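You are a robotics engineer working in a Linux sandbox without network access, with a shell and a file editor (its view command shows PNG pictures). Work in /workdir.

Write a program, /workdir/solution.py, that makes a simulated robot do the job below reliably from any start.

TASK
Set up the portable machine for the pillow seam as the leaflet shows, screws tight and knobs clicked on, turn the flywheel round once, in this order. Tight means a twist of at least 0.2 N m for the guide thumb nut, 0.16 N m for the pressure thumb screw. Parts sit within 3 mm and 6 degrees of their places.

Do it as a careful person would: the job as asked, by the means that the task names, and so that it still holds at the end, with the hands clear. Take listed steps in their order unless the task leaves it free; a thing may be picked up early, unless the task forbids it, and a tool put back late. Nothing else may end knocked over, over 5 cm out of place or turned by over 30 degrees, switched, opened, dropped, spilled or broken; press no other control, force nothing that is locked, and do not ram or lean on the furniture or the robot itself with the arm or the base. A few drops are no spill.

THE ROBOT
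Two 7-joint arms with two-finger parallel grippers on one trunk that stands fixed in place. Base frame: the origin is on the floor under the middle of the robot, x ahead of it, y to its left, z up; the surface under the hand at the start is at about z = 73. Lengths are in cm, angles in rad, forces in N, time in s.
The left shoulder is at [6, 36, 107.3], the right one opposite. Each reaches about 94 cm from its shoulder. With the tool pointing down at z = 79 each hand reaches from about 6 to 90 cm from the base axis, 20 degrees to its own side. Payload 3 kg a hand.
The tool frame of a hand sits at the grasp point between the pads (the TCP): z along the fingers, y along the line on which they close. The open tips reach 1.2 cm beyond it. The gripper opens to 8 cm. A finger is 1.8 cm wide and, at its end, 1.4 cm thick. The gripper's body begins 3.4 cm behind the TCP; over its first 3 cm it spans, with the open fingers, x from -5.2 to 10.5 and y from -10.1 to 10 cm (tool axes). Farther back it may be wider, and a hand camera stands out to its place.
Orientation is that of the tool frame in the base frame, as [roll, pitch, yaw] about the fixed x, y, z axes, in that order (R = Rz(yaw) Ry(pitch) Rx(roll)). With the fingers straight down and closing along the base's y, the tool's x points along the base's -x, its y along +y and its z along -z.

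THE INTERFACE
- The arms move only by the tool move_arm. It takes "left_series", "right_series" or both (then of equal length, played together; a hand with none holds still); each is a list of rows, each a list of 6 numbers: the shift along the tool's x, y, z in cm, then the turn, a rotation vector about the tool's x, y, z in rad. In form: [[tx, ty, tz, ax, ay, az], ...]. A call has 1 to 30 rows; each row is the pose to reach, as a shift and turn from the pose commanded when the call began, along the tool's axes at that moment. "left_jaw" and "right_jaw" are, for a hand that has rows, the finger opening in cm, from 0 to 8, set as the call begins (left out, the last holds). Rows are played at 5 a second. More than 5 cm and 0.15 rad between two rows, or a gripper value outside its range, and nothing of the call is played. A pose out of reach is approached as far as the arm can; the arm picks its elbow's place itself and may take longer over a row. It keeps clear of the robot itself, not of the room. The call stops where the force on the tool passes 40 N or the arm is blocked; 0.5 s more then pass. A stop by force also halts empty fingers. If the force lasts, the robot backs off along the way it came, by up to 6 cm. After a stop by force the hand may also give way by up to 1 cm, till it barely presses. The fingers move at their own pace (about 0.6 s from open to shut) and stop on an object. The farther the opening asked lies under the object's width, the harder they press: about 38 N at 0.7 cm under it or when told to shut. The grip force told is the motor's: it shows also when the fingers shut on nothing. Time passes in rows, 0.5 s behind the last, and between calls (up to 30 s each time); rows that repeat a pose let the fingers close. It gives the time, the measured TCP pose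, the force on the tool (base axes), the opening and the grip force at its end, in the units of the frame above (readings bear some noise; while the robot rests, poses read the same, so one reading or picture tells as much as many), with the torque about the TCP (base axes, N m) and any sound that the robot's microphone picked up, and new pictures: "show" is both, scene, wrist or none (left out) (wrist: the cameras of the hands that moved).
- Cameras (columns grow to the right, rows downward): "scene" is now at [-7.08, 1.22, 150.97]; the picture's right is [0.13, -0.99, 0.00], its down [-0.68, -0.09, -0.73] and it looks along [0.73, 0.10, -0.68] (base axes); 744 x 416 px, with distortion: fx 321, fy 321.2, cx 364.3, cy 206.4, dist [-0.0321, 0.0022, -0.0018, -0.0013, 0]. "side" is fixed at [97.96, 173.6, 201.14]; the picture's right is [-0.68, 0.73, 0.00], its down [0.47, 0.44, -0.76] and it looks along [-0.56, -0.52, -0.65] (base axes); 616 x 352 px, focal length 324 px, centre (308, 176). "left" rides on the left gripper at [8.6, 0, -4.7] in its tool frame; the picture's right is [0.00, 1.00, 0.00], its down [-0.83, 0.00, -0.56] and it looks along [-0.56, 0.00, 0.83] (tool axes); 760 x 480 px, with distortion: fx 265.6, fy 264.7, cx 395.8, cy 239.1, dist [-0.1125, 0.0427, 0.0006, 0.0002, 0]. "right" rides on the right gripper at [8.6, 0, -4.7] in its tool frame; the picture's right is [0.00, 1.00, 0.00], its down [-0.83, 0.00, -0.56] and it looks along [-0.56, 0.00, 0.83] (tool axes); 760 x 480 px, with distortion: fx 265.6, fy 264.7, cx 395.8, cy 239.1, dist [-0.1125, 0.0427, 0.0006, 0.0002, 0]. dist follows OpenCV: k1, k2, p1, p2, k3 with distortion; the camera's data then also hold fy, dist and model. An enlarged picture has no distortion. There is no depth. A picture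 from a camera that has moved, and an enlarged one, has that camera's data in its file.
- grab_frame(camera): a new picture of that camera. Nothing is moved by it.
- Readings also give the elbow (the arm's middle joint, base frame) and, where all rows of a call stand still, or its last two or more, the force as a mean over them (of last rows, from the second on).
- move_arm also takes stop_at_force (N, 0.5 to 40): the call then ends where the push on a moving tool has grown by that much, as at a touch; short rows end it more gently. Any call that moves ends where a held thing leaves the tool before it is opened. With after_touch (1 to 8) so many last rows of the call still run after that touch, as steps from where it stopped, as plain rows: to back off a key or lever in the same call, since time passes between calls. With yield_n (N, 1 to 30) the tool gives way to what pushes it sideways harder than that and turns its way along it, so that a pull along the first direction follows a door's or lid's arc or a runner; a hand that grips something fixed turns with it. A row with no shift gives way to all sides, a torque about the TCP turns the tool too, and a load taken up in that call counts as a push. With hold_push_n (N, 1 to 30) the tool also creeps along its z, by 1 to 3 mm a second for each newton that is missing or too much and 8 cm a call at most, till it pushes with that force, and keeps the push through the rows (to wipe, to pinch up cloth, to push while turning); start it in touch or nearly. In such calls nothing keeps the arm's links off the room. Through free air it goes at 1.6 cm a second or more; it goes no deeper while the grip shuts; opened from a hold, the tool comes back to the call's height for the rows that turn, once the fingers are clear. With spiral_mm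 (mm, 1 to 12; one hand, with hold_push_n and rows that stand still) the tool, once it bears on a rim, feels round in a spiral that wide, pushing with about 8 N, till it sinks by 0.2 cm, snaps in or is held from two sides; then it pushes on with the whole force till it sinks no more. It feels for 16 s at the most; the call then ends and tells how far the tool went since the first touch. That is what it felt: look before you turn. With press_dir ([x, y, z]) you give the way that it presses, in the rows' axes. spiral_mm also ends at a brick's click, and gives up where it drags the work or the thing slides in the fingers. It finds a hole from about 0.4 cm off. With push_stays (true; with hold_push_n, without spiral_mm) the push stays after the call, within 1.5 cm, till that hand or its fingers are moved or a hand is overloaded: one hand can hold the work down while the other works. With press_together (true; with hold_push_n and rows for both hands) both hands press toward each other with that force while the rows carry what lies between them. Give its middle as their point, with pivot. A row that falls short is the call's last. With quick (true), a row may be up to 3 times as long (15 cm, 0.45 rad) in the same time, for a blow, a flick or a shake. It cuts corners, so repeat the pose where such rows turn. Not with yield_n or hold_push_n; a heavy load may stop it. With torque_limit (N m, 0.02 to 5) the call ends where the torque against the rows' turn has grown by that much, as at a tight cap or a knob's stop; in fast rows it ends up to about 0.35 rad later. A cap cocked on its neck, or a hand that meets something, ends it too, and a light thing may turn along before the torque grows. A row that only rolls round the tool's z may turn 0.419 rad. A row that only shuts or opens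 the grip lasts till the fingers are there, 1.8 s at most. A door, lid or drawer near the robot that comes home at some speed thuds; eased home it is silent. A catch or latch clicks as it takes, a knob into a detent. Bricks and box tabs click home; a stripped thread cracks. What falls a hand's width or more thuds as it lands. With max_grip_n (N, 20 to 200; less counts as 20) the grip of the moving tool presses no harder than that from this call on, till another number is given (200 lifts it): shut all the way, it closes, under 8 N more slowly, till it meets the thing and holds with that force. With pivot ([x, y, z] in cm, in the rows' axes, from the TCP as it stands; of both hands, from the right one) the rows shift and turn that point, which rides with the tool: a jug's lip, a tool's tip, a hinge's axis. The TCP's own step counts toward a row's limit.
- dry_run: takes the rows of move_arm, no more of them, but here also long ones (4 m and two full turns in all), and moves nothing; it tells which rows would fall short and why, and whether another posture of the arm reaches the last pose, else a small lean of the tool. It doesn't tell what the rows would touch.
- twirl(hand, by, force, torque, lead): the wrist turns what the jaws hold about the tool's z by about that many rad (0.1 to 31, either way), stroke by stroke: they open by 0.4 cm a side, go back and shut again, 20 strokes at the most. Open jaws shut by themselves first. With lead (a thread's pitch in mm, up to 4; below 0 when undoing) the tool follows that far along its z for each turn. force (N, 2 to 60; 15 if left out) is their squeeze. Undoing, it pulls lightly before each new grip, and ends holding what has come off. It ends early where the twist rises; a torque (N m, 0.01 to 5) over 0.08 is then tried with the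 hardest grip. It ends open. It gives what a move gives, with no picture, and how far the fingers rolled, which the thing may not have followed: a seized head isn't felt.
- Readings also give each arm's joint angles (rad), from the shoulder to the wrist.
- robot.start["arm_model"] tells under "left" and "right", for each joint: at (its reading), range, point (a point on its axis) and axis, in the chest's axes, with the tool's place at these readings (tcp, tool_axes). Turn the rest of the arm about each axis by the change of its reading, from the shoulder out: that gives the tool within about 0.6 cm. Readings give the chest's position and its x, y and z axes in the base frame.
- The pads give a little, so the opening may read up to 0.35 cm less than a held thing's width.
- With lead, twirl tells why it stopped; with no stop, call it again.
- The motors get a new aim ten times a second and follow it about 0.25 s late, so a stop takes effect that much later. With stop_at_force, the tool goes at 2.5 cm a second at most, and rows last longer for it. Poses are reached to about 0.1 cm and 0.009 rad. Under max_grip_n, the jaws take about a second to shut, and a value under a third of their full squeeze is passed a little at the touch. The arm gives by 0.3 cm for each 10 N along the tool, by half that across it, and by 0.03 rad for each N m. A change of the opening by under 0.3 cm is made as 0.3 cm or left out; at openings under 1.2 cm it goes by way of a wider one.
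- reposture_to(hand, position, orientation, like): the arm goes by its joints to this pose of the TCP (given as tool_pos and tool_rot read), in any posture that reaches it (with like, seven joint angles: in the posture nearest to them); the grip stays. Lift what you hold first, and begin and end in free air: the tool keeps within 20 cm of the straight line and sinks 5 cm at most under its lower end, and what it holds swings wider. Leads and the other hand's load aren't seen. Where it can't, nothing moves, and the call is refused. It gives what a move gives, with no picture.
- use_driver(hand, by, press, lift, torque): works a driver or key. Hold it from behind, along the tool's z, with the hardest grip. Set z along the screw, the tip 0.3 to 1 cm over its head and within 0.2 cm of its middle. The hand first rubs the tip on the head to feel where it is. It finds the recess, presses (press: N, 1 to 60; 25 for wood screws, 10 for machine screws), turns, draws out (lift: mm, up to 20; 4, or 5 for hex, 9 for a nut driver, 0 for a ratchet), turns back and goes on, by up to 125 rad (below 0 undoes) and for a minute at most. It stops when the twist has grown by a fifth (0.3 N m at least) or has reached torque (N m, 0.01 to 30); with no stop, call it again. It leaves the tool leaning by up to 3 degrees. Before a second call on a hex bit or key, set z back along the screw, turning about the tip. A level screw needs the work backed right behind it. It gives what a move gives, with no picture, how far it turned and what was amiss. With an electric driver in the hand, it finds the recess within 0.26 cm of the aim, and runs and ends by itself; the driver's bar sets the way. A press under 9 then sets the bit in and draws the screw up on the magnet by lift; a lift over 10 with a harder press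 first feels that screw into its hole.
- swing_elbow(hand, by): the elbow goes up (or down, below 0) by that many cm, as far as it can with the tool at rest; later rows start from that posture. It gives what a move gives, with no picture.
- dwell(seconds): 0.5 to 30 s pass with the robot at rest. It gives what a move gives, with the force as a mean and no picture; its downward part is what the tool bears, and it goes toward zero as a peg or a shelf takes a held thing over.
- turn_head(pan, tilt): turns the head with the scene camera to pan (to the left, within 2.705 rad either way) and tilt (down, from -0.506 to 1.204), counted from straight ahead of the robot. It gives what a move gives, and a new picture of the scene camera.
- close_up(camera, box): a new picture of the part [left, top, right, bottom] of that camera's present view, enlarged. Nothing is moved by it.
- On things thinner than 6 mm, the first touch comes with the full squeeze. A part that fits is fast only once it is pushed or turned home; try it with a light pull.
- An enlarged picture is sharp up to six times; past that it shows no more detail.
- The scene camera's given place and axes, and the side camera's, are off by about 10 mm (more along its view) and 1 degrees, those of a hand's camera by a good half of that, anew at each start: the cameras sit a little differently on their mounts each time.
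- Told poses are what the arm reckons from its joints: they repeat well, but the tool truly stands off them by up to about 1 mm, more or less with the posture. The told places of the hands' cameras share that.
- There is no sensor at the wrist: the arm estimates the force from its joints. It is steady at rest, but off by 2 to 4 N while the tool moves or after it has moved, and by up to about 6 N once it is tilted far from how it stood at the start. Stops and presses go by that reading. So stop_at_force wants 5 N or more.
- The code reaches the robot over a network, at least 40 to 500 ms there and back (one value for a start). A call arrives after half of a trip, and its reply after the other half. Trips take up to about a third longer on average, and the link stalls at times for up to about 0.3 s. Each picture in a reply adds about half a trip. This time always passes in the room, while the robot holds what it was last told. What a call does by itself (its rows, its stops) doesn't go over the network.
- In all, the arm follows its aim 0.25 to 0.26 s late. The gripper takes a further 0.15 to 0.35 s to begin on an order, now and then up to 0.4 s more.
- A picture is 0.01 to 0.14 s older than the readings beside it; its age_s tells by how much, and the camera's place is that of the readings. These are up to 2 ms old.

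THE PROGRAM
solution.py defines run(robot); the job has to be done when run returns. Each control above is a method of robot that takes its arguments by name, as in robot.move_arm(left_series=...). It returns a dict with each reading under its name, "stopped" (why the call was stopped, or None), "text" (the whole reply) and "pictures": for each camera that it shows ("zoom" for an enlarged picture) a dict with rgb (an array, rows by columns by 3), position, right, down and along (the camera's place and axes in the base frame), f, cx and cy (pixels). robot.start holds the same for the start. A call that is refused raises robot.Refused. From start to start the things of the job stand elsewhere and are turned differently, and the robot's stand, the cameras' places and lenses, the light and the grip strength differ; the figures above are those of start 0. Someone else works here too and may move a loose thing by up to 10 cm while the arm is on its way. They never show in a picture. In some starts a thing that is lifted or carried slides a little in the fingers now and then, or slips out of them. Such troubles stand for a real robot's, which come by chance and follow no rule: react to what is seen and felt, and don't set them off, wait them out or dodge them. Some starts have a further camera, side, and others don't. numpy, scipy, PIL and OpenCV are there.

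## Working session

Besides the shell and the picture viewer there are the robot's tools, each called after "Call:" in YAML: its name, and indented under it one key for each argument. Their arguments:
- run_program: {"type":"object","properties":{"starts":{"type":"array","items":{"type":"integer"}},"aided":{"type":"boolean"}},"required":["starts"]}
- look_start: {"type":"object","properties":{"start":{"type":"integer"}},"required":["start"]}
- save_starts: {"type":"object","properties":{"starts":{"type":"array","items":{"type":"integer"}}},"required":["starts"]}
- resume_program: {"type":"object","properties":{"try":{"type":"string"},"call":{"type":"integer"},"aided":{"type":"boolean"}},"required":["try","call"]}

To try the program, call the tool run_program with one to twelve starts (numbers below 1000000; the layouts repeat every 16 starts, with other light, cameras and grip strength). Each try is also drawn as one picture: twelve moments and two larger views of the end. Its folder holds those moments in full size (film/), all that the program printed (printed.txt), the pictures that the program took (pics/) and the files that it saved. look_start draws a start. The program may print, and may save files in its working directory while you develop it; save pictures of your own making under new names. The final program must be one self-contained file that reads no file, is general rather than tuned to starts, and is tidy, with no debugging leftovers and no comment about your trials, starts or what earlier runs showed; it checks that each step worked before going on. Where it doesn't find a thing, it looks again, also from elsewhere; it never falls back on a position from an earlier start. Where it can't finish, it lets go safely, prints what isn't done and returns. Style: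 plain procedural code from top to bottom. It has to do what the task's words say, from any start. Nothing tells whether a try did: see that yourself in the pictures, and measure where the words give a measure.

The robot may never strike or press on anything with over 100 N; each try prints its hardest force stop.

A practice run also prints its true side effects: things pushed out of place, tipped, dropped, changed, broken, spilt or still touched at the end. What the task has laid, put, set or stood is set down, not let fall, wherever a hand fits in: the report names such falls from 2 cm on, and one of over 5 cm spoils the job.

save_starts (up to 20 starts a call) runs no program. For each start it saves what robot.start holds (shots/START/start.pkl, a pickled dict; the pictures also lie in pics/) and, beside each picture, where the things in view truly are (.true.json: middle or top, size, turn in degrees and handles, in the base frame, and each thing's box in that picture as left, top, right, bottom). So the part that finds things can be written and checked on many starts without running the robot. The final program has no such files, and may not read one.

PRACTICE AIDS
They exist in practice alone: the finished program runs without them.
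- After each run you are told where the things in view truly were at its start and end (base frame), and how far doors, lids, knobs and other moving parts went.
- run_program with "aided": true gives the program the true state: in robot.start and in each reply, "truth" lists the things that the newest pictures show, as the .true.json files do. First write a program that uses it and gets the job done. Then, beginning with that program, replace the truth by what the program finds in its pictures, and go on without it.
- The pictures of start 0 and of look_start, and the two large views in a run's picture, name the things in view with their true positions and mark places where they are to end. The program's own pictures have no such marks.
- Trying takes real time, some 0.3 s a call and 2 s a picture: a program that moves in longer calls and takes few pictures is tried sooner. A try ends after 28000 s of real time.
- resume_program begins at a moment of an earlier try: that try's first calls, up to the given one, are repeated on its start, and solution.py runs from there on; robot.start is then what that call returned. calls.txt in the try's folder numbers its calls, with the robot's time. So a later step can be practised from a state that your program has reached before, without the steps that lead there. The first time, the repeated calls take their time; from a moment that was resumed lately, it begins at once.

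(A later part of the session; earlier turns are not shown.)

```bash
cd /workdir && wc -l src/*.py && cat src/10_head.py src/20_shapes.py src/22_models.py src/24_steps.py
```

```text
   83 src/10_head.py
  115 src/20_shapes.py
   83 src/22_models.py
   40 src/24_steps.py
   88 src/30_camera.py
   65 src/32_fit.py
  201 src/34_find.py
  124 src/40_arm.py
  172 src/42_plan.py
  137 src/50_move.py
   48 src/52_survey.py
  289 src/60_work.py
   29 src/90_run.py
 1474 total
"""Sets up the portable sewing machine for the pillow seam, as the leaflet shows.

Lengths are in cm and angles in degrees unless a name says otherwise. A pose is a 4 x 4 matrix.
"""
from functools import cache
from itertools import combinations, compress, product
from types import SimpleNamespace

import cv2
import numpy as np
from scipy.optimize import least_squares
from scipy.spatial import cKDTree
from scipy.spatial.transform import Rotation

HANDS = ("left", "right")
UP = np.array([0.0, 0.0, 1.0])

# What the program knows at present; run() fills it in.
now = SimpleNamespace()


class Setback(Exception):
    """A step did not go as planned."""


# ---------------------------------------------------------------- poses

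def frame(position=(0, 0, 0), yaw=0, pitch=0, roll=0):
    pose = np.eye(4)
    pose[:3, :3] = Rotation.from_euler("xyz", [roll, pitch, yaw], degrees=True).as_matrix()
    pose[:3, 3] = position
    return pose


def pointing_down(position, yaw=0, tilt=0):
    """A tool pose. The camera looks toward yaw, and tilt swings the fingertips that way."""
    return frame(position, yaw, 180 - tilt)


def from_twist(twist):
    pose = np.eye(4)
    pose[:3, :3] = Rotation.from_rotvec(twist[3:]).as_matrix()
    pose[:3, 3] = twist[:3]
    return pose


def to_twist(pose):
    return np.r_[pose[:3, 3], Rotation.from_matrix(pose[:3, :3]).as_rotvec()]


def inverse(pose):
    return np.linalg.inv(pose)


def carry(pose, points):
    return (pose[:3, :3] @ np.reshape(points, (-1, 3)).T + pose[:3, 3:]).T.reshape(np.shape(points))


def shifted(pose, offset):
    pose = pose.copy()
    pose[..., :3, 3] += offset
    return pose


def yaw_of(pose):
    return np.degrees(np.arctan2(pose[1, 0], pose[0, 0]))


def length(vectors):
    return np.sqrt(np.einsum("...i,...i", vectors, vectors))


def unit(vectors):
    return vectors / (length(vectors)[..., None] + 1e-12)


def between(first, last, step, turn_rad):
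    """Evenly spaced poses after first, up to last."""
    twist = to_twist(inverse(first) @ last)
    count = int(np.ceil(max(length(twist[:3]) / step, length(twist[3:]) / turn_rad, 1)))
    return [first @ from_twist(twist * (i + 1) / count) for i in range(count)]


# ---------------------------------------------------------------- shapes

def block(x, y, z, colour=None, bevel=0.0):
    """A box over the given spans, its edges rounded by bevel. Without a colour it is a hollow."""
    low, high = np.transpose([x, y, z])
    return SimpleNamespace(pose=frame((low + high) / 2), half=(high - low) / 2, round=False,
                           colour=colour, bevel=bevel)


def drum(radius, z, colour=None, at=(0, 0), bevel=0.0):
    """An upright cylinder, its top chamfered by bevel. Without a colour it is a hollow."""
    return SimpleNamespace(pose=frame((*at, (z[0] + z[1]) / 2)), half=np.array([radius, radius, (z[1] - z[0]) / 2]),
                           round=True, colour=colour, bevel=bevel)


def placed(shapes, pose):
    return [SimpleNamespace(**{**vars(shape), "pose": pose @ shape.pose}) for shape in shapes]


def spread(span, spacing, least=1, most=999):
    """Evenly spaced fractions between -1 and 1 for a line of this span."""
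    count = int(np.clip(np.ceil(span / spacing), least, most))
    return (np.arange(count) + 0.5) * 2 / count - 1


def edges_of(shapes, spacing=0.15):
    """Rows of point, direction and radius. With a radius, the edge is the outline of a rod round that point."""
    rows = []
    for shape in shapes:
        half, bevel, local = shape.half, shape.bevel, []
        if shape.round:
            for radius, z in dict.fromkeys([(half[0], -half[2]), (half[0] - bevel, half[2])]):
                local += [(radius * np.cos(a), radius * np.sin(a), z, -np.sin(a), np.cos(a), 0, 0)
                          for a in np.pi * spread(6 * radius, spacing, 16, 60)]
            if shape.colour and half[2] > 0.15:
                local += [(0, 0, t * (half[2] - bevel / 2) - bevel / 2, 0, 0, 1, side * half[0])
                          for t in spread(2 * half[2], spacing, 8, 30) for side in (-1, 1)]
        else:
            for axis, a, b in product(range(3 if shape.colour else 2), (-1, 1), (-1, 1)):
                local += [(*np.roll([t, a, b], axis) * (half - bevel), *np.eye(3)[axis], radius)
                          for t in spread(2 * half[axis], spacing / 2, 1, 40) for radius in dict.fromkeys([bevel, -bevel])]
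        local = np.array(local, float)
        rows.append(np.c_[carry(shape.pose, local[:, :3]), local[:, 3:6] @ shape.pose[:3, :3].T, local[:, 6]])
    return np.vstack(rows)


def skin_of(shape, spacing):
    """Points all over a shape's surface."""
    axes = [np.linspace(-1, 1, int(np.ceil(2 * half / spacing)) + 1) for half in shape.half]
    points = np.stack(np.meshgrid(*axes), -1).reshape(-1, 3)
    points = points[abs(points).max(1) > 0.999]
    if shape.round:
        points[:, :2] = unit(points[:, :2]) * abs(points[:, :2]).max(1, keepdims=True)
    return carry(shape.pose, points * shape.half)


def distance_to(shape, points):
    """Distance of points from a shape; below zero inside it."""
    local = carry(inverse(shape.pose), points)
    beyond = abs(local) - shape.half
    if shape.round:
        beyond = np.stack([length(local[..., :2]) - shape.half[0], beyond[..., 2]], -1)
    return length(np.maximum(beyond, 0)) + np.minimum(beyond.max(-1), 0)


def ray_span(shape, points, eye, grown):
    """How far from each point its ray to the eye enters and leaves the shape."""
    back = inverse(shape.pose)
    start, half = carry(back, points), np.maximum(shape.half + grown, 1e-3)
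    way = unit(carry(back, eye) - start) + 1e-9
    centre, width = -start / way, half / abs(way)
    enter, leave = (centre - width).max(1), (centre + width).min(1)
    if shape.round:
        a, b = np.sum(way[:, :2] ** 2, 1), np.sum(way[:, :2] * start[:, :2], 1)
        root = np.sqrt(np.maximum(b * b - a * (np.sum(start[:, :2] ** 2, 1) - half[0] ** 2), 0))
        enter, leave = np.maximum(enter, (-b - root) / a), np.minimum(leave, (-b + root) / a)
    return enter, leave


def in_sight(view, points, shapes):
    """Which points show in the view, hidden neither by the shapes nor by the hand."""
    pixels, eye = project(view, points), camera_of(view)[:3, 3]
    seen = np.all((pixels > 4) & (pixels < np.array(view.image.shape[1::-1]) - 5), 1)
    if not seen.any():
        return seen
    points, start, clear = points[seen], np.zeros(seen.sum()), np.ones(seen.sum(), bool)
    shapes = shapes + placed(hand_shapes(view.opening)[:7] + view.load, view.tool)
    aside = length(np.cross([shape.pose[:3, 3] - eye for shape in shapes], unit(points.mean(0) - eye)))
    near = aside - length([shape.half for shape in shapes]) < length(points - points.mean(0)).max()
    for shape in sorted(compress(shapes, near), key=lambda shape: bool(shape.colour)):
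        if shape.colour:
            enter, leave = ray_span(shape, points, eye, -0.02 - 0.3 * shape.bevel * (not shape.round))
            clear &= leave <= np.maximum(enter, start)
        else:
            enter, leave = ray_span(shape, points, eye, 0.02)
            start = np.where((enter < start + 0.01) & (leave > np.maximum(enter, start)), leave, start)
    seen[seen] = clear
    return seen


@cache
def hand_shapes(opening):
    """The gripper in the tool frame: six pieces of the fingers, the body, and what stands out from it."""
    gap = opening / 2
    finger = [block((-0.9, 0.9), (gap, gap + 1.45), (-0.6, 1.2), "black"),
              block((-1.0, 1.0), (gap + 0.1, gap + 2.1), (-1.6, -0.6), "white"),
              block((-1.05, 1.05), (gap + 0.6, gap + 2.7), (-3.4, -1.6), "white")]
    return finger + placed(finger, frame(yaw=180)) + [
        block((-2.1, 2.1), (-10.4, 10.4), (-11, -3.4), "white"),
        block((-5.25, 3.2), (-2.2, 2.2), (-11, -4.6), "black"),
        block((3.2, 10.6), (-1.6, 1.6), (-9.5, -5.0), "black"),
        block((-2.5, 2.5), (-9, 9), (-14.5, -11), "white"),
        drum(4.5, (-17, -11), "white")]


def knob_shapes(colour):
    return [drum(1.6, (0.08, 1.6), colour, bevel=0.22), drum(1.4, (0, 0.08), colour), drum(1.09, (1.6, 1.6)), drum(0.93, (1.6, 1.6))]


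def tray_shapes(x, y):
    rims = [block((-x, x), (y - 0.5, y), (0, 1.3), "beige"), block((x - 0.5, x), (-y, y), (0, 1.3), "beige")]
    return [block((0.5 - x, x - 0.5), (0.5 - y, y - 0.5), (0, TRAY_FLOOR), "beige"), *rims, *placed(rims, frame(yaw=180))]


# The machine's frame has x toward the flywheel and y away from its front; every origin is the middle of the foot.
WELL, STUD, WHEEL = (-9.35, -3.26), (-3.28, -4.84), (19.0, 1.9, 17.0)
PRESSURE, TENSION, WIDTH, STUB, WINDER = [(x, 1.9) for x in (-9.75, -4.1, 1.89, 8.3, 14.58)]
TRAYS, TRAY_FLOOR, LEAFLET_LEAN, PIN_LEAN = ("wide tray", "narrow tray"), 0.7, 30, 99
SHAPES = {
    "machine": [
        drum(1.74, (4.0, 4.55), None, WELL),
        block((-11.95, -6.75), (-5.15, -1.37), (4.55, 5.3)),
        block((-17.8, 17.8), (-6.95, 6.95), (0, 1.47), "teal"),
        block((-13.33, 17.78), (-6.94, 6.94), (1.47, 5.3), "slate"),
        block((-12.05, 17.3), (-1.2, 4.98), (15.4, 20.5), "white", 0.35),
        block((-12.05, -6.65), (-1.2, 4.98), (11.4, 16.0), "white", 0.35),
        block((10.85, 17.3), (-1.2, 4.98), (4.0, 16.0), "white", 0.35),
        *placed([drum(3.2, (-1.6, 1.0), "teal", bevel=0.3)], frame(WHEEL, pitch=90)),
        *placed([drum(2.0, (1.1, 2.05), "teal", bevel=0.2)], frame((14.45, 0, 12.5), roll=90)),
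        block((-10.06, -8.65), (0.43, 3.53), (6.9, 7.0), "steel"),
        drum(0.25, (7.0, 11.3), "steel", (-9.38, 2.85)),
        drum(0.25, (5.3, 5.77), "steel", (-7.44, -0.05), 0.1),
        drum(0.25, (5.3, 5.77), "steel", (-11.24, -6.24), 0.1),
        drum(0.25, (5.3, 6.1), "steel", (-5.27, -4.84), 0.1),
        drum(0.29, (5.3, 7.9), "steel", STUD, 0.1),
        drum(0.34, (1.47, 3.15), "steel", (-15.6, -4.0), 0.1),
        drum(0.34, (1.47, 3.15), "steel", (-15.6, 4.0), 0.1),
        drum(0.29, (20.5, 21.85), "steel", PRESSURE, 0.04),
        drum(0.33, (20.5, 21.4), "steel", TENSION, 0.12),
        drum(0.33, (20.5, 21.4), "steel", WIDTH, 0.12),
        drum(0.33, (20.5, 21.4), "steel", STUB, 0.12),
        drum(0.25, (20.83, 22.45), "steel", WINDER, 0.1),
        drum(0.8, (20.5, 20.83), "steel", WINDER),
        drum(0.43, (20.5, 21.8), "slate", (16.24, 2.9), 0.03)],
    "mat": [block((-21.0, 21.0), (-26.0, 26.0), (0, 0), "mat")],
    "basket": [block((-10.7, 10.7), (-9.8, 9.8), (0, 5.9), "brown")],
    "leaflet": placed([block((0, 0.2), (-24, 24), (0, 38.0), "white")], frame(pitch=LEAFLET_LEAN)),
    "wide tray": tray_shapes(15.3, 9.85),
    "narrow tray": tray_shapes(15.3, 8.25),
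    "case": [drum(1.7, (0, 1.35), "black"), drum(1.1, (0.2, 1.1)), drum(1.25, (1.1, 1.35))],
    "bobbin": [drum(1.02, (1.05, 1.15), "white"), drum(0.96, (0.08, 1.05), "orange"), drum(1.02, (0, 0.08), "white"),
               drum(0.31, (0, 1.15))],
    "plate": [block((-2.8, 2.8), (-5.3, 5.3), (0, 0.5), "steel"), block((-1.7, 1.7), (-3.4, 0.0), (0, 0.5)),
              drum(0.32, (0, 0.5), None, (1.9, 1.5)), drum(0.32, (0, 0.5), None, (-1.9, -4.7))],
    "cover": [block((-1.95, 1.95), (-1.95, 1.95), (0.5, 0.68), "sky"), block((-1.6, 1.6), (-1.6, 1.6), (0, 0.5), "sky"),
              block((-1.07, 1.07), (-0.28, 0.28), (0.68, 1.58), "sky")],
    "guide": [block((-1.28, 3.17), (-3.57, -0.85), (0, 1.0), "olive"),
              block((-1.28, -0.37), (-0.85, 3.57), (0, 1.0), "olive"),
              block((-3.17, -1.28), (1.65, 3.57), (0.55, 1.22), "olive"),
              drum(0.33, (0, 1.0), None, (-0.42, -2.2)), drum(0.37, (0, 1.0), None, (1.58, -2.2))],
    "nut": [drum(1.28, (0.3, 1.4), "steel", bevel=0.04), drum(0.75, (0, 0.3), "steel"), drum(0.33, (0, 1.4))],
    "extension": [block((-2.13, 2.13), (-6.97, 6.97), (0, 3.78), "slate")],
    "width knob": knob_shapes("red"),
    "tension knob": knob_shapes("teal"),
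    "screw": [drum(1.31, (0.22, 1.7), "steel", bevel=0.22), drum(0.75, (0, 0.22), "steel")],
    "spare bobbin": [drum(1.02, (1.08, 1.15), "blue"), drum(0.42, (0.07, 1.08), "blue"), drum(1.02, (0, 0.07), "blue"),
                     drum(0.31, (0, 1.15))],
    "pin": [drum(1.18, (0, 1.2), "white", bevel=0.05), drum(0.3, (1.2, 6.9), "white", bevel=0.2), drum(0.42, (0, 0.9))],
    "felt": [drum(1.59, (0, 0.38), "green"), drum(0.37, (0, 0.38))],
    "spool": [drum(1.3, (4.14, 4.38), "cream"), drum(1.22, (0.25, 4.14), "orange"), drum(1.3, (0, 0.25), "cream"),
              drum(0.36, (0, 4.38))],
    "cap": [drum(1.46, (0, 1.3), "yellow", bevel=0.15)],
}

# Log ratios of red and blue to green and log brightness, against the table's wood; then how much each may vary.
COLOURS = {
    "mat": (-0.47, 0.10, -0.62, 0.14, 0.07, 0.45), "beige": (-0.05, 0.06, -0.12, 0.03, 0.04, 0.45),
    "green": (-0.55, -0.14, -0.55, 0.2, 0.12, 0.55), "cream": (-0.10, 0.13, 0.3, 0.04, 0.05, 0.4),
    "orange": (0.55, -0.38, -0.7, 0.3, 0.25, 0.7), "blue": (-0.45, 0.58, -0.25, 0.25, 0.19, 0.7),
    "teal": (-0.42, 0.28, -0.5, 0.17, 0.09, 0.7), "red": (0.68, 0.16, -0.57, 0.35, 0.14, 0.7),
    "yellow": (0.05, -0.7, -0.15, 0.13, 0.38, 0.6), "black": (-0.12, 0.24, -1.05, 0.08, 0.1, 0.65),
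    "slate": (-0.155, 0.29, -0.35, 0.06, 0.07, 0.7), "white": (-0.12, 0.21, 0.25, 0.06, 0.09, 0.65),
    "steel": (-0.12, 0.22, 0.0, 0.07, 0.11, 0.85), "sky": (-0.23, 0.30, 0.22, 0.08, 0.08, 0.45),
    "olive": (-0.103, 0.09, -0.35, 0.03, 0.07, 0.8), "brown": (0.09, -0.14, -0.55, 0.07, 0.1, 0.5),
    "fabric": (0.25, 0.15, -0.3, 0.3, 0.2, 0.7),
}


def step(seat, width, tips, tilts=(0,), at=(0, 0), rise=1.2, away=(0, 0, 0), sinks=0.0, push=0, facing=90, other=None):
    """How a part is held and fitted.

    seat: its foot on the machine. width: across the grip. tips: heights of the fingertips over its foot, the best
    first. tilts: leans of the hand that fit in at the seat. at: the spot between the fingers. rise: the height over
    the seat at which it clears what it goes on. away: whence it is brought there. sinks: how far it slides home by
    itself once the fingers have met the machine. push: the force that sends it home. facing: the hand's yaw on it.
    other: width, at, facing and tip of a further grip, for moving it about.
    """
    return SimpleNamespace(**locals())


FRONT = (0, -5, 1)
STEPS = {
    "case": step((*WELL, 3.95), 3.4, (0.8,), (34,), rise=1.7, away=FRONT, sinks=0.55),
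    "bobbin": step((*WELL, 4.1), 2.04, (0.6,), (34,), rise=1.55, away=FRONT, sinks=0.6),
    "plate": step((-9.34, -1.55, 5.3), 5.6, (-0.1, 0.08), (34, 31), (0, -1.9), 0.78, (-1.2, -6, 0), 0.1),
    "cover": step((*WELL, 5.3), 2.14, (0.98,), (34,), rise=0.85, away=FRONT),
    "guide": step((-4.85, -2.64, 5.3), 4.45, (0.15,), (22, 30), (0.92, -2.2), 2.95, FRONT, 0.55, other=(2.72, (1.0, -2.2), 0, 0.15)),
    "nut": step((*STUD, 6.8), 2.56, (0.3,), (28,), rise=1.45, away=FRONT),
    "extension": step((-15.6, 0, 1.5), 4.26, (3.1,), (20, 28), (0, -2.0), 4.2, (-2, -4, 0), 1.2),
    "width knob": step((*WIDTH, 20.5), 3.16, (0.25,), (0, 15), push=28),
    "tension knob": step((*TENSION, 20.5), 3.16, (0.25,), (0, 15), push=28),
    "screw": step((*PRESSURE, 21.45), 2.56, (0.35,), rise=0.8),
    "spare bobbin": step((*WINDER, 20.83), 2.04, (0.1,), (0, 15), rise=2.0),
    "pin": step((*STUB, 20.5), 2.36, (0.15,), (50, 65, 80, -80), other=(0.6, (0, 0), 90, 1.9)),
    "felt": step((*STUB, 21.7), 3.18, (-0.4, 0.08), (30, -35), rise=6.1),
    "spool": step((*STUB, 22.08), 2.6, (2.9,), (0, 15), rise=5.7),
    "cap": step((*STUB, 26.46), 2.92, (0.2,), (0, 15), rise=1.3),
}
SEARCH_ORDER = ("extension", "spool", "cap", "width knob", "tension knob", "felt", "spare bobbin", "case", "cover", "plate",
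                "guide", "bobbin", "pin", "nut", "screw")    # the plainest to see first
HANDLE = step(None, 6.18, (17.1,), (0, 12, -12), (4.5, 1.9), facing=0)    # the machine is carried by its arm
TIGHT = {"nut": 0.2, "screw": 0.16}    # N m
HARDEST = 200   # no limit to the grip
GIVE = (0.015, 0.015, 0.028)    # how far the arm gives for each newton
SLACK = 0.7     # the fingers open at least this much wider than a part
TRAVEL = 34     # the hands cross the table at this height
```

```bash
cd /workdir && cat src/30_camera.py src/32_fit.py src/34_find.py
```

```text
# ---------------------------------------------------------------- cameras

def make_view(picture, hand, opening):
    """A picture without distortion, with the told pose of its camera."""
    lens = np.array([[picture["f"], 0, picture["cx"]],
                     [0, picture.get("fy", picture["f"]), picture["cy"]], [0, 0, 1]])
    image = picture["rgb"]
    if "dist" in picture:
        image = cv2.undistort(image, lens, np.array(picture["dist"]))
    told = frame(picture["position"])
    told[:3, :3] = Rotation.from_matrix(np.c_[picture["right"], picture["down"], picture["along"]]).as_matrix()
    return SimpleNamespace(image=image, lens=lens, told=told, hand=hand, opening=opening, load=[])


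def camera_of(view):
    return view.told @ now.mount_error[view.hand]


def project(view, points):
    seen = carry(view.lens @ inverse(camera_of(view))[:3], points)
    return seen[..., :2] / np.maximum(seen[..., 2:], 1e-3)


def sample(image, pixels):
    """Image values at an array of pixel places; zero outside the image."""
    flat = np.clip(pixels, -9, 9999).reshape(-1, 2).astype(np.float32)
    table = np.resize(flat, (len(flat) // 1000 + 1, 1000, 2))
    values = cv2.remap(image, table, None, cv2.INTER_LINEAR).reshape((-1,) + image.shape[2:])
    return values[:len(flat)].reshape(pixels.shape[:-1] + image.shape[2:])


def matched_rays(stations):
    """Pairs of rays to the same spot. A station is a list of views from one place."""
    sift, features, pairs = cv2.SIFT_create(1200, contrastThreshold=0.02), [], []
    for views in stations:
        rays, looks = [], []
        for view in views:
            spots, look = sift.detectAndCompute(cv2.cvtColor(view.image, cv2.COLOR_RGB2GRAY), None)
            if spots:
                pixels = np.array([(spot.pt[0] - 0.25, spot.pt[1] - 0.25, 1) for spot in spots])
                rays.append(unit(pixels @ np.linalg.inv(view.lens).T))
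                looks.append(look)
        features.append((views[0].told, np.vstack(rays), np.vstack(looks)))
    for (told_a, rays_a, looks_a), (told_b, rays_b, looks_b) in combinations(features, 2):
        found = [best for best, second in cv2.BFMatcher().knnMatch(looks_a, looks_b, k=2)
                 if best.distance < 0.75 * second.distance]
        a, b = rays_a[[m.queryIdx for m in found]], rays_b[[m.trainIdx for m in found]]
        moving = length(a - b) > 0.01
        pairs.append((told_a, told_b, a[moving], b[moving]))
    return pairs


def meet_rays(pairs, mount_error):
    """By what angle each pair of rays misses each other, and where they come closest."""
    misses, spots = [], []
    for told_a, told_b, a, b in pairs:
        first, second = told_a @ mount_error, told_b @ mount_error
        a, b, base = a @ first[:3, :3].T, b @ second[:3, :3].T, second[:3, 3] - first[:3, 3]
        across = np.cross(a, b)
        far_a, far_b = (np.sum(np.cross(base, ray) * across, 1) / length(across) ** 2 for ray in (b, a))
        sound = (np.minimum(far_a, far_b) > 8) & (np.maximum(far_a, far_b) < 90) & (length(across) > 0.15)
        misses.append(np.where(sound, unit(across) @ base / np.hypot(far_a, far_b), 1))
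        spots.append(first[:3, 3] + a * far_a[:, None])
    return np.concatenate(misses), np.vstack(spots)


def calibrate(hand, stations):
    """Finds how the camera sits on its mount, and returns the spots that it saw in the room."""
    pairs, twist = matched_rays(stations), np.zeros(6)
    for tolerance in (0.01, 0.003, 0.001, 0.0005):
        twist = least_squares(lambda t: meet_rays(pairs, from_twist(t))[0], twist, loss="arctan",
                              f_scale=2 * tolerance, x_scale=[1, 1, 1, 0.03, 0.03, 0.03], max_nfev=40).x
    misses, spots = meet_rays(pairs, from_twist(twist))
    now.mount_error[hand] = from_twist(twist)
    return spots[abs(misses) < 0.0015]


def centre_tool(hand, views):
    """Shifts the tool frame sideways to the plane in which the two open fingers mirror each other."""
    def shades(points):
        return np.median([tones(view, carry(view.tool, points))[:, 2] for view in views], 0)

    finger = np.array(list(product([0.5], views[0].opening / 2 + np.arange(-0.8, 2.2, 0.04), np.arange(-0.6, 1.8, 0.08))))
    shift = max(np.arange(-0.2, 0.2, 0.01),
                key=lambda y: np.corrcoef(shades(finger + (0, y, 0)), shades(finger * (1, -1, 1) + (0, y, 0)))[0, 1])
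    log("centre", hand, "%.2f" % shift)  # DEBUG
    now.tool_error[hand] = frame((0, shift, 0))
    note_readings(now.readings)
# ---------------------------------------------------------------- fitting shapes to pictures

def outline(view, edges, pose):
    """Points of the edges as this view sees them, with their directions."""
    points, along, radius = carry(pose, edges[:, :3]), edges[:, 3:6] @ pose[:3, :3].T, edges[:, 6:]
    aside = np.cross(along, camera_of(view)[:3, 3] - points)
    near = np.minimum(abs(radius) / (length(aside)[:, None] + 1e-9), 1)
    aside = unit(aside)
    return points + radius * np.sqrt(1 - near ** 2) * aside + abs(radius) * near * np.cross(aside, along), along


def edge_offsets(view, points, along, reach):
    """For each point: the way across its edge, how far that way the picture's edge lies, and how clear it is."""
    across = unit(np.cross(along, points - camera_of(view)[:3, 3]))
    pixel = np.median(length(points - camera_of(view)[:3, 3])) / view.lens[0, 0]
    reach = max(reach, 2.5 * pixel)
    steps = np.arange(-np.ceil(reach / pixel) - 3, np.ceil(reach / pixel) + 3.1, 0.5) * pixel
    strip = (points[:, None, None] + across[:, None, None] * steps[:, None, None]
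             + along[:, None, None] * pixel * np.arange(-3, 3.1, 1.5)[:, None])
    profile = sample(view.image, project(view, strip)).astype(np.float32).mean(2)
    slope = length(cv2.GaussianBlur(profile[:, 4:] - profile[:, :-4], (7, 1), 1.3))
    before, peak, after, steps = slope[:, :-2], slope[:, 1:-1], slope[:, 2:], steps[3:-3]
    clearness = peak ** 2 / (peak ** 2 + 9 ** 2) * ((peak >= before) & (peak > after))
    best = np.arange(len(points)), np.argmax(clearness * peak ** 0.25 * np.exp(-(steps / reach) ** 2), 1)
    finer = (before[best] - after[best]) / np.minimum(before[best] - 2 * peak[best] + after[best], -1e-6)
    return across, steps[best[1]] + np.clip(finer, -1, 1) * pixel / 4, clearness[best], pixel


def fit(shapes, pose, views, doubt, axes=None, reaches=(0.4, 0.2, 0.1, 0.06), others=(), within=None):
    """Moves the shapes till their edges lie on those in the views.

    doubt says how far pose may be off (three shifts, three turns) in the frame axes. within keeps to the edges
    that near to its origin. Returns the pose and the share of the edges in sight that were found.
    """
    edges, axes = edges_of(shapes), pose if axes is None else axes
    if within:
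        edges = edges[length(carry(pose, edges[:, :3]) - axes[:3, 3]) < within]
    stiffness, twist, share = 1 / np.r_[doubt[:3], np.radians(doubt[3:])] ** 2, np.zeros(6), 0
    for reach in reaches:
        seen = None
        for _ in range(3):
            trial = axes @ from_twist(twist) @ inverse(axes) @ pose
            outlines = [outline(view, edges, trial) for view in views]
            seen = seen or [in_sight(view, points, placed(shapes, trial) + list(others))
                            for view, (points, _) in zip(views, outlines)]
            rows = []
            for view, (points, along), keep in zip(views, outlines, seen):
                if keep.any():
                    across, offset, clearness, pixel = edge_offsets(view, points[keep], along[keep], reach)
                    across, lever = across @ axes[:3, :3], carry(inverse(axes), points[keep]) - twist[:3]
                    broadside = length(np.cross(along[keep], unit(points[keep] - camera_of(view)[:3, 3])))
                    rows.append(np.c_[across, np.cross(lever, across), offset, clearness, broadside, np.full(keep.sum(), pixel)])
            if not rows:
                return pose, 0
            rows = np.vstack(rows)
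            effect, (offset, clearness, broadside, pixel), change = rows[:, :6], rows[:, 6:].T, np.zeros(6)
            for slack in reach * np.array([1, 0.5, 0.3, 0.25]):
                weight = clearness * broadside ** 2 / (slack ** 2 + (offset - effect @ change) ** 2) / 8
                change = np.linalg.solve(effect.T @ (effect * weight[:, None]) + np.diag(stiffness),
                                         effect.T @ (weight * offset) - stiffness * twist)
            twist += change
            share = np.sum(clearness * (abs(offset) < np.maximum(reach / 2, 1.5 * pixel))) / max(len(rows), 30)
    return axes @ from_twist(twist) @ inverse(axes) @ pose, share


# ---------------------------------------------------------------- finding things

def solids(name):
    return [shape for shape in SHAPES[name] if shape.colour]


def is_round(name):
    return all(shape.round for shape in SHAPES[name])


@cache
def skin(name, spacing=0.4):
    return np.vstack([skin_of(shape, spacing) for shape in solids(name)])


def middle(name):
    return (skin(name).min(0) + skin(name).max(0)) / 2


def known_shapes(*but):
    return [shape for name, pose in now.poses.items() if name not in but + ("mat",)
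            for shape in placed(SHAPES[name], pose)]


def tones(view, points):
    red, green, blue = np.log(sample(view.image, project(view, points)).T.astype(np.float32) + 12)
    tone = np.stack([red - green, blue - green, (red + green + blue) / 3], -1) - now.wood[view.hand]
    glare = np.minimum(green, blue + 0.1) > np.log(255)
    return np.where(glare[:, None], COLOURS["white"][:3], tone)


def likeness(tone, colours):
    return np.max([np.exp(-length((tone - COLOURS[c][:3]) / COLOURS[c][3:]) ** 3 / 2) for c in colours], 0)


def balance_colours(hand, views):
    """Takes the warmest of the common colours on the table for its wood."""
    table = np.array(list(product(range(45, 100), range(-50, 65), [now.table])))
    tone = np.vstack([tones(view, table[in_sight(view, table, [])]) for view in views])
    warmth = tone[:, 0] - tone[:, 1]
    now.wood[hand] = now.wood[hand] + np.median(tone[warmth > np.percentile(warmth, 90) - 0.15], 0)


def colour_map(colours, height, views, places, hiders):
    """How well the views agree that each place, at this height, has one of the colours."""
    points = np.c_[places.reshape(-1, 2), np.full(places.size // 2, now.table + height)]
    votes, voters = np.zeros(len(points)), np.full(len(points), 0.2)
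    for view in views:
        seen = in_sight(view, points, hiders)
        weight = unit(camera_of(view)[:3, 3] - points[seen])[:, 2] ** 2
        votes[seen] += weight * likeness(tones(view, points[seen]), colours)
        voters[seen] += weight
    return (votes / voters).reshape(places.shape[:2]).astype(np.float32)


def likely_poses(footprint, turns, votes, places, count):
    """The best places and turns for a footprint (points in the plane) on a colour map, each with its score."""
    pitch = places[1, 0, 0] - places[0, 0, 0]
    size = int((length(footprint).max() + 1.5) / pitch)
    found = []
    for yaw in turns:
        cells = np.round(carry(frame(yaw=yaw), np.pad(footprint, ((0, 0), (0, 1)))) / pitch).astype(int) + size
        inner = np.zeros((2 * size + 1, 2 * size + 1), np.float32)
        inner[cells[:, 0], cells[:, 1]] = 1
        inner = cv2.morphologyEx(inner, cv2.MORPH_CLOSE, np.ones((3, 3)))
        border = cv2.dilate(inner, np.ones((7, 7))) - inner
        score = cv2.filter2D(votes, -1, inner / inner.sum() - 0.8 * border / border.sum(), borderType=cv2.BORDER_CONSTANT)
        peaks = np.argwhere((score == cv2.dilate(score, np.ones((7, 7)))) & (score > 0.1))
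        found += [(score[i, j], yaw, places[i, j]) for i, j in peaks]
    best = []
    for score, yaw, place in sorted(found, key=lambda entry: -entry[0]):
        if len(best) < count and all(length(place - p) > 1.5 or 25 < abs(yaw - y) < 335 for _, y, p in best):
            best.append((score, yaw, place))
    return [(score, frame((*place, now.table), yaw)) for score, yaw, place in best]


def grid(x, y, pitch):
    return np.stack(np.meshgrid(np.arange(*x, pitch), np.arange(*y, pitch), indexing="ij"), -1)


def find_large(name, views):
    """Finds the mat, a tray, the basket or the machine by the colour of its top, then by its edges."""
    colours, top, height, turns = {
        "mat": (["mat"], 0, 0, range(-20, 21, 2)),
        "machine": (["slate"], 3, 4, range(0, 360, 3)),
        "wide tray": (["beige", "slate", "steel", "olive", "sky", "black"], 0, 1, range(-30, 31, 2)),
        "narrow tray": (["beige"], 0, 1, range(-30, 31, 2)),
        "basket": (["brown", "fabric"], 0, 5.5, range(-45, 45, 3))}[name]
    places, others = grid((25, 115), (-70, 95), 0.5), known_shapes(name)
    votes = colour_map(colours, height, views, places, others)
    fits = [fit(SHAPES[name], pose, views, (2, 2, 0.05, 0.01, 0.01, 4), None, (1.5, 0.8, 0.4), others)
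            for _, pose in likely_poses(skin_of(SHAPES[name][top], 0.3)[:, :2], turns, votes, places, 4)]
    return max(fits, key=lambda entry: entry[1], default=(None, 0))


def find_leaflet(spots):
    """The leaning plane that holds the most spots which belong to nothing known."""
    spots = spots[(spots[:, 2] > now.table + 3) & (np.min([distance_to(s, spots) for s in known_shapes()], 0) > 2)]
    planes = []
    for yaw in range(-60, 61):
        stand = frame(now.table * UP, yaw)
        local = carry(inverse(stand), spots)
        foot = local[:, 0] - local[:, 2] * np.tan(np.radians(LEAFLET_LEAN))
        counts, borders = np.histogram(foot, np.arange(0, 150, 0.7))
        on = abs(foot - borders[counts.argmax()] - 0.35) < 0.7
        planes.append((on.sum(), stand @ frame((foot[on].mean(), np.percentile(local[on, 1], [7, 93]).mean(), 0))))
    return max(planes, key=lambda entry: entry[0])[1]


def floor_under(point):
    """The height of the table or tray floor at a point."""
    on_tray = any(distance_to(placed(SHAPES[tray], now.poses[tray])[0], np.r_[point[:2], now.table + 0.5]) < 0
                  for tray in TRAYS if tray in now.poses)
    return now.table + TRAY_FLOOR * on_tray


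def fit_part(name, pose, views, doubt=(0.6, 0.6, 0.3, 8, 8, 10), reaches=(0.5, 0.3, 0.15, 0.08), axes=None):
    """Fits a part to the views. Returns its pose and how well edges and colours agree, from 0 to 1."""
    others = known_shapes(name)
    axes = frame(carry(pose, middle(name))) if axes is None else axes
    pose, share = fit(SHAPES[name], pose, views, doubt, axes, reaches, others)
    points, colours = carry(pose, skin(name)), {shape.colour for shape in solids(name)}
    inward = 0.9 * points + 0.1 * points.mean(0)
    seen = [(view, in_sight(view, points, others + placed(SHAPES[name], pose))) for view in views]
    likes = [likeness(tones(view, inward[keep]), colours) for view, keep in seen if keep.any()]
    return pose, share * min(1, 0.2 + 2 * np.concatenate(likes + [[0]]).mean())


def agreement(name, pose, views):
    """The share of a thing's edges that the views show where the pose puts them."""
    return fit(SHAPES[name], pose, views, (0.03, 0.03, 0.03, 0.1, 0.1, 0.1), None, (0.15, 0.08), known_shapes(name))[1]


def fit_resting(name, pose, views):
    """Fits a part that lies about. It is taken to stand upright unless it clearly leans."""
    free = fit_part(name, pose, views)
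    if free[0][2, 2] < 0.94:
        return free
    centre = carry(free[0], middle(name))
    upright = fit_part(name, frame(centre, yaw_of(free[0])) @ frame(-middle(name)), views, (0.6, 0.6, 0.2, 0.01, 0.01, 10))
    return upright if upright[1] > free[1] - 0.08 or free[0][2, 2] > 0.997 else free


def guesses(name, views, places, leans):
    """Poses in which the part may lie, the likeliest first, going by colour."""
    found, maps = [], {}
    for lean in leans:
        lying = frame(pitch=lean) @ frame(-middle(name))
        body = carry(lying, skin(name, 0.2))
        height = 4.2 if np.ptp(body[:, 2]) > 3.5 and name != "pin" else 1.6
        if height not in maps:
            hiders = [shape for shape in known_shapes(name) if np.median(shape.half) > 2 and shape.half[2] > 1]
            maps[height] = colour_map({s.colour for s in solids(name)}, height, views, places, hiders) * on_bench(places)
        turns = [0] if is_round(name) and lean % 180 == 0 else range(0, 360, 8)
        for score, pose in likely_poses(body[:, :2], turns, maps[height], places, 6 if len(turns) == 1 else 12):
            rise = floor_under(pose[:3, 3]) - now.table - body[:, 2].min()
            for prop in (0.8, 0) if name in ("plate", "felt") else (0,):
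                found.append((score, shifted(pose @ lying, (rise + prop) * UP)))
    return [pose for _, pose in sorted(found, key=lambda entry: -entry[0]) if not is_taken(name, pose)]


def on_bench(places):
    """Which places lie on the table top round the mat."""
    local = (places - now.poses["mat"][:2, 3]) @ now.poses["mat"][:2, :2]
    return np.all((local > (-24.3, -78)) & (local < (35, 55)), -1)


def is_taken(name, pose):
    """Whether another thing is known to be at this place."""
    points = carry(pose, 0.8 * skin(name) + 0.2 * middle(name))
    return any(np.mean(distance_to(shape, points) < 0) > 0.3 for shape in known_shapes(name, *TRAYS) if shape.colour)


def is_pierced(name, pose, views):
    """Whether the middle of a round part's top differs from the ring round it. That tells the nut from the screw."""
    ring = np.array([(np.cos(a), np.sin(a), 0) for a in np.arange(0, 6.2, 0.5)])
    inner, outer = (carry(pose, radius * ring + 2 * middle(name)) for radius in (0.12, 0.65))
    contrasts = [length(np.median(tones(view, inner), 0) - np.median(tones(view, outer), 0))
                 for view in views if in_sight(view, outer, known_shapes(name)).all()]
    return np.mean(contrasts or [0]) > 0.15


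def find_part(name, rough_views, views, places, leans):
    """Searches the places for a part. Returns its pose and how sure that is."""
    best = None, 0
    for guess in guesses(name, rough_views, places, leans):
        near = [view for view in views if in_sight(view, carry(guess, [middle(name)]), [])[0]]
        fits = [fit_resting(name, guess, near)]
        if max(0.3, best[1] - 0.2) < fits[0][1] < 0.7:
            top = frame(carry(fits[0][0], 2 * middle(name)))
            fits += [fit_resting(name, top @ frame(pitch=pitch, roll=roll) @ inverse(top) @ fits[0][0], near)
                     for pitch, roll in ((0, 0), (22, 0), (-22, 0), (0, 22), (0, -22))]
        pose, sure = max(fits, key=lambda entry: entry[1])
        if name in ("nut", "screw") and pose[2, 2] > 0.5 and is_pierced(name, pose, near) != (name == "nut"):
            sure /= 3
        if sure > best[1] and not is_taken(name, pose):
            best = pose, sure
        if best[1] > 0.8:
            break
    return best
```

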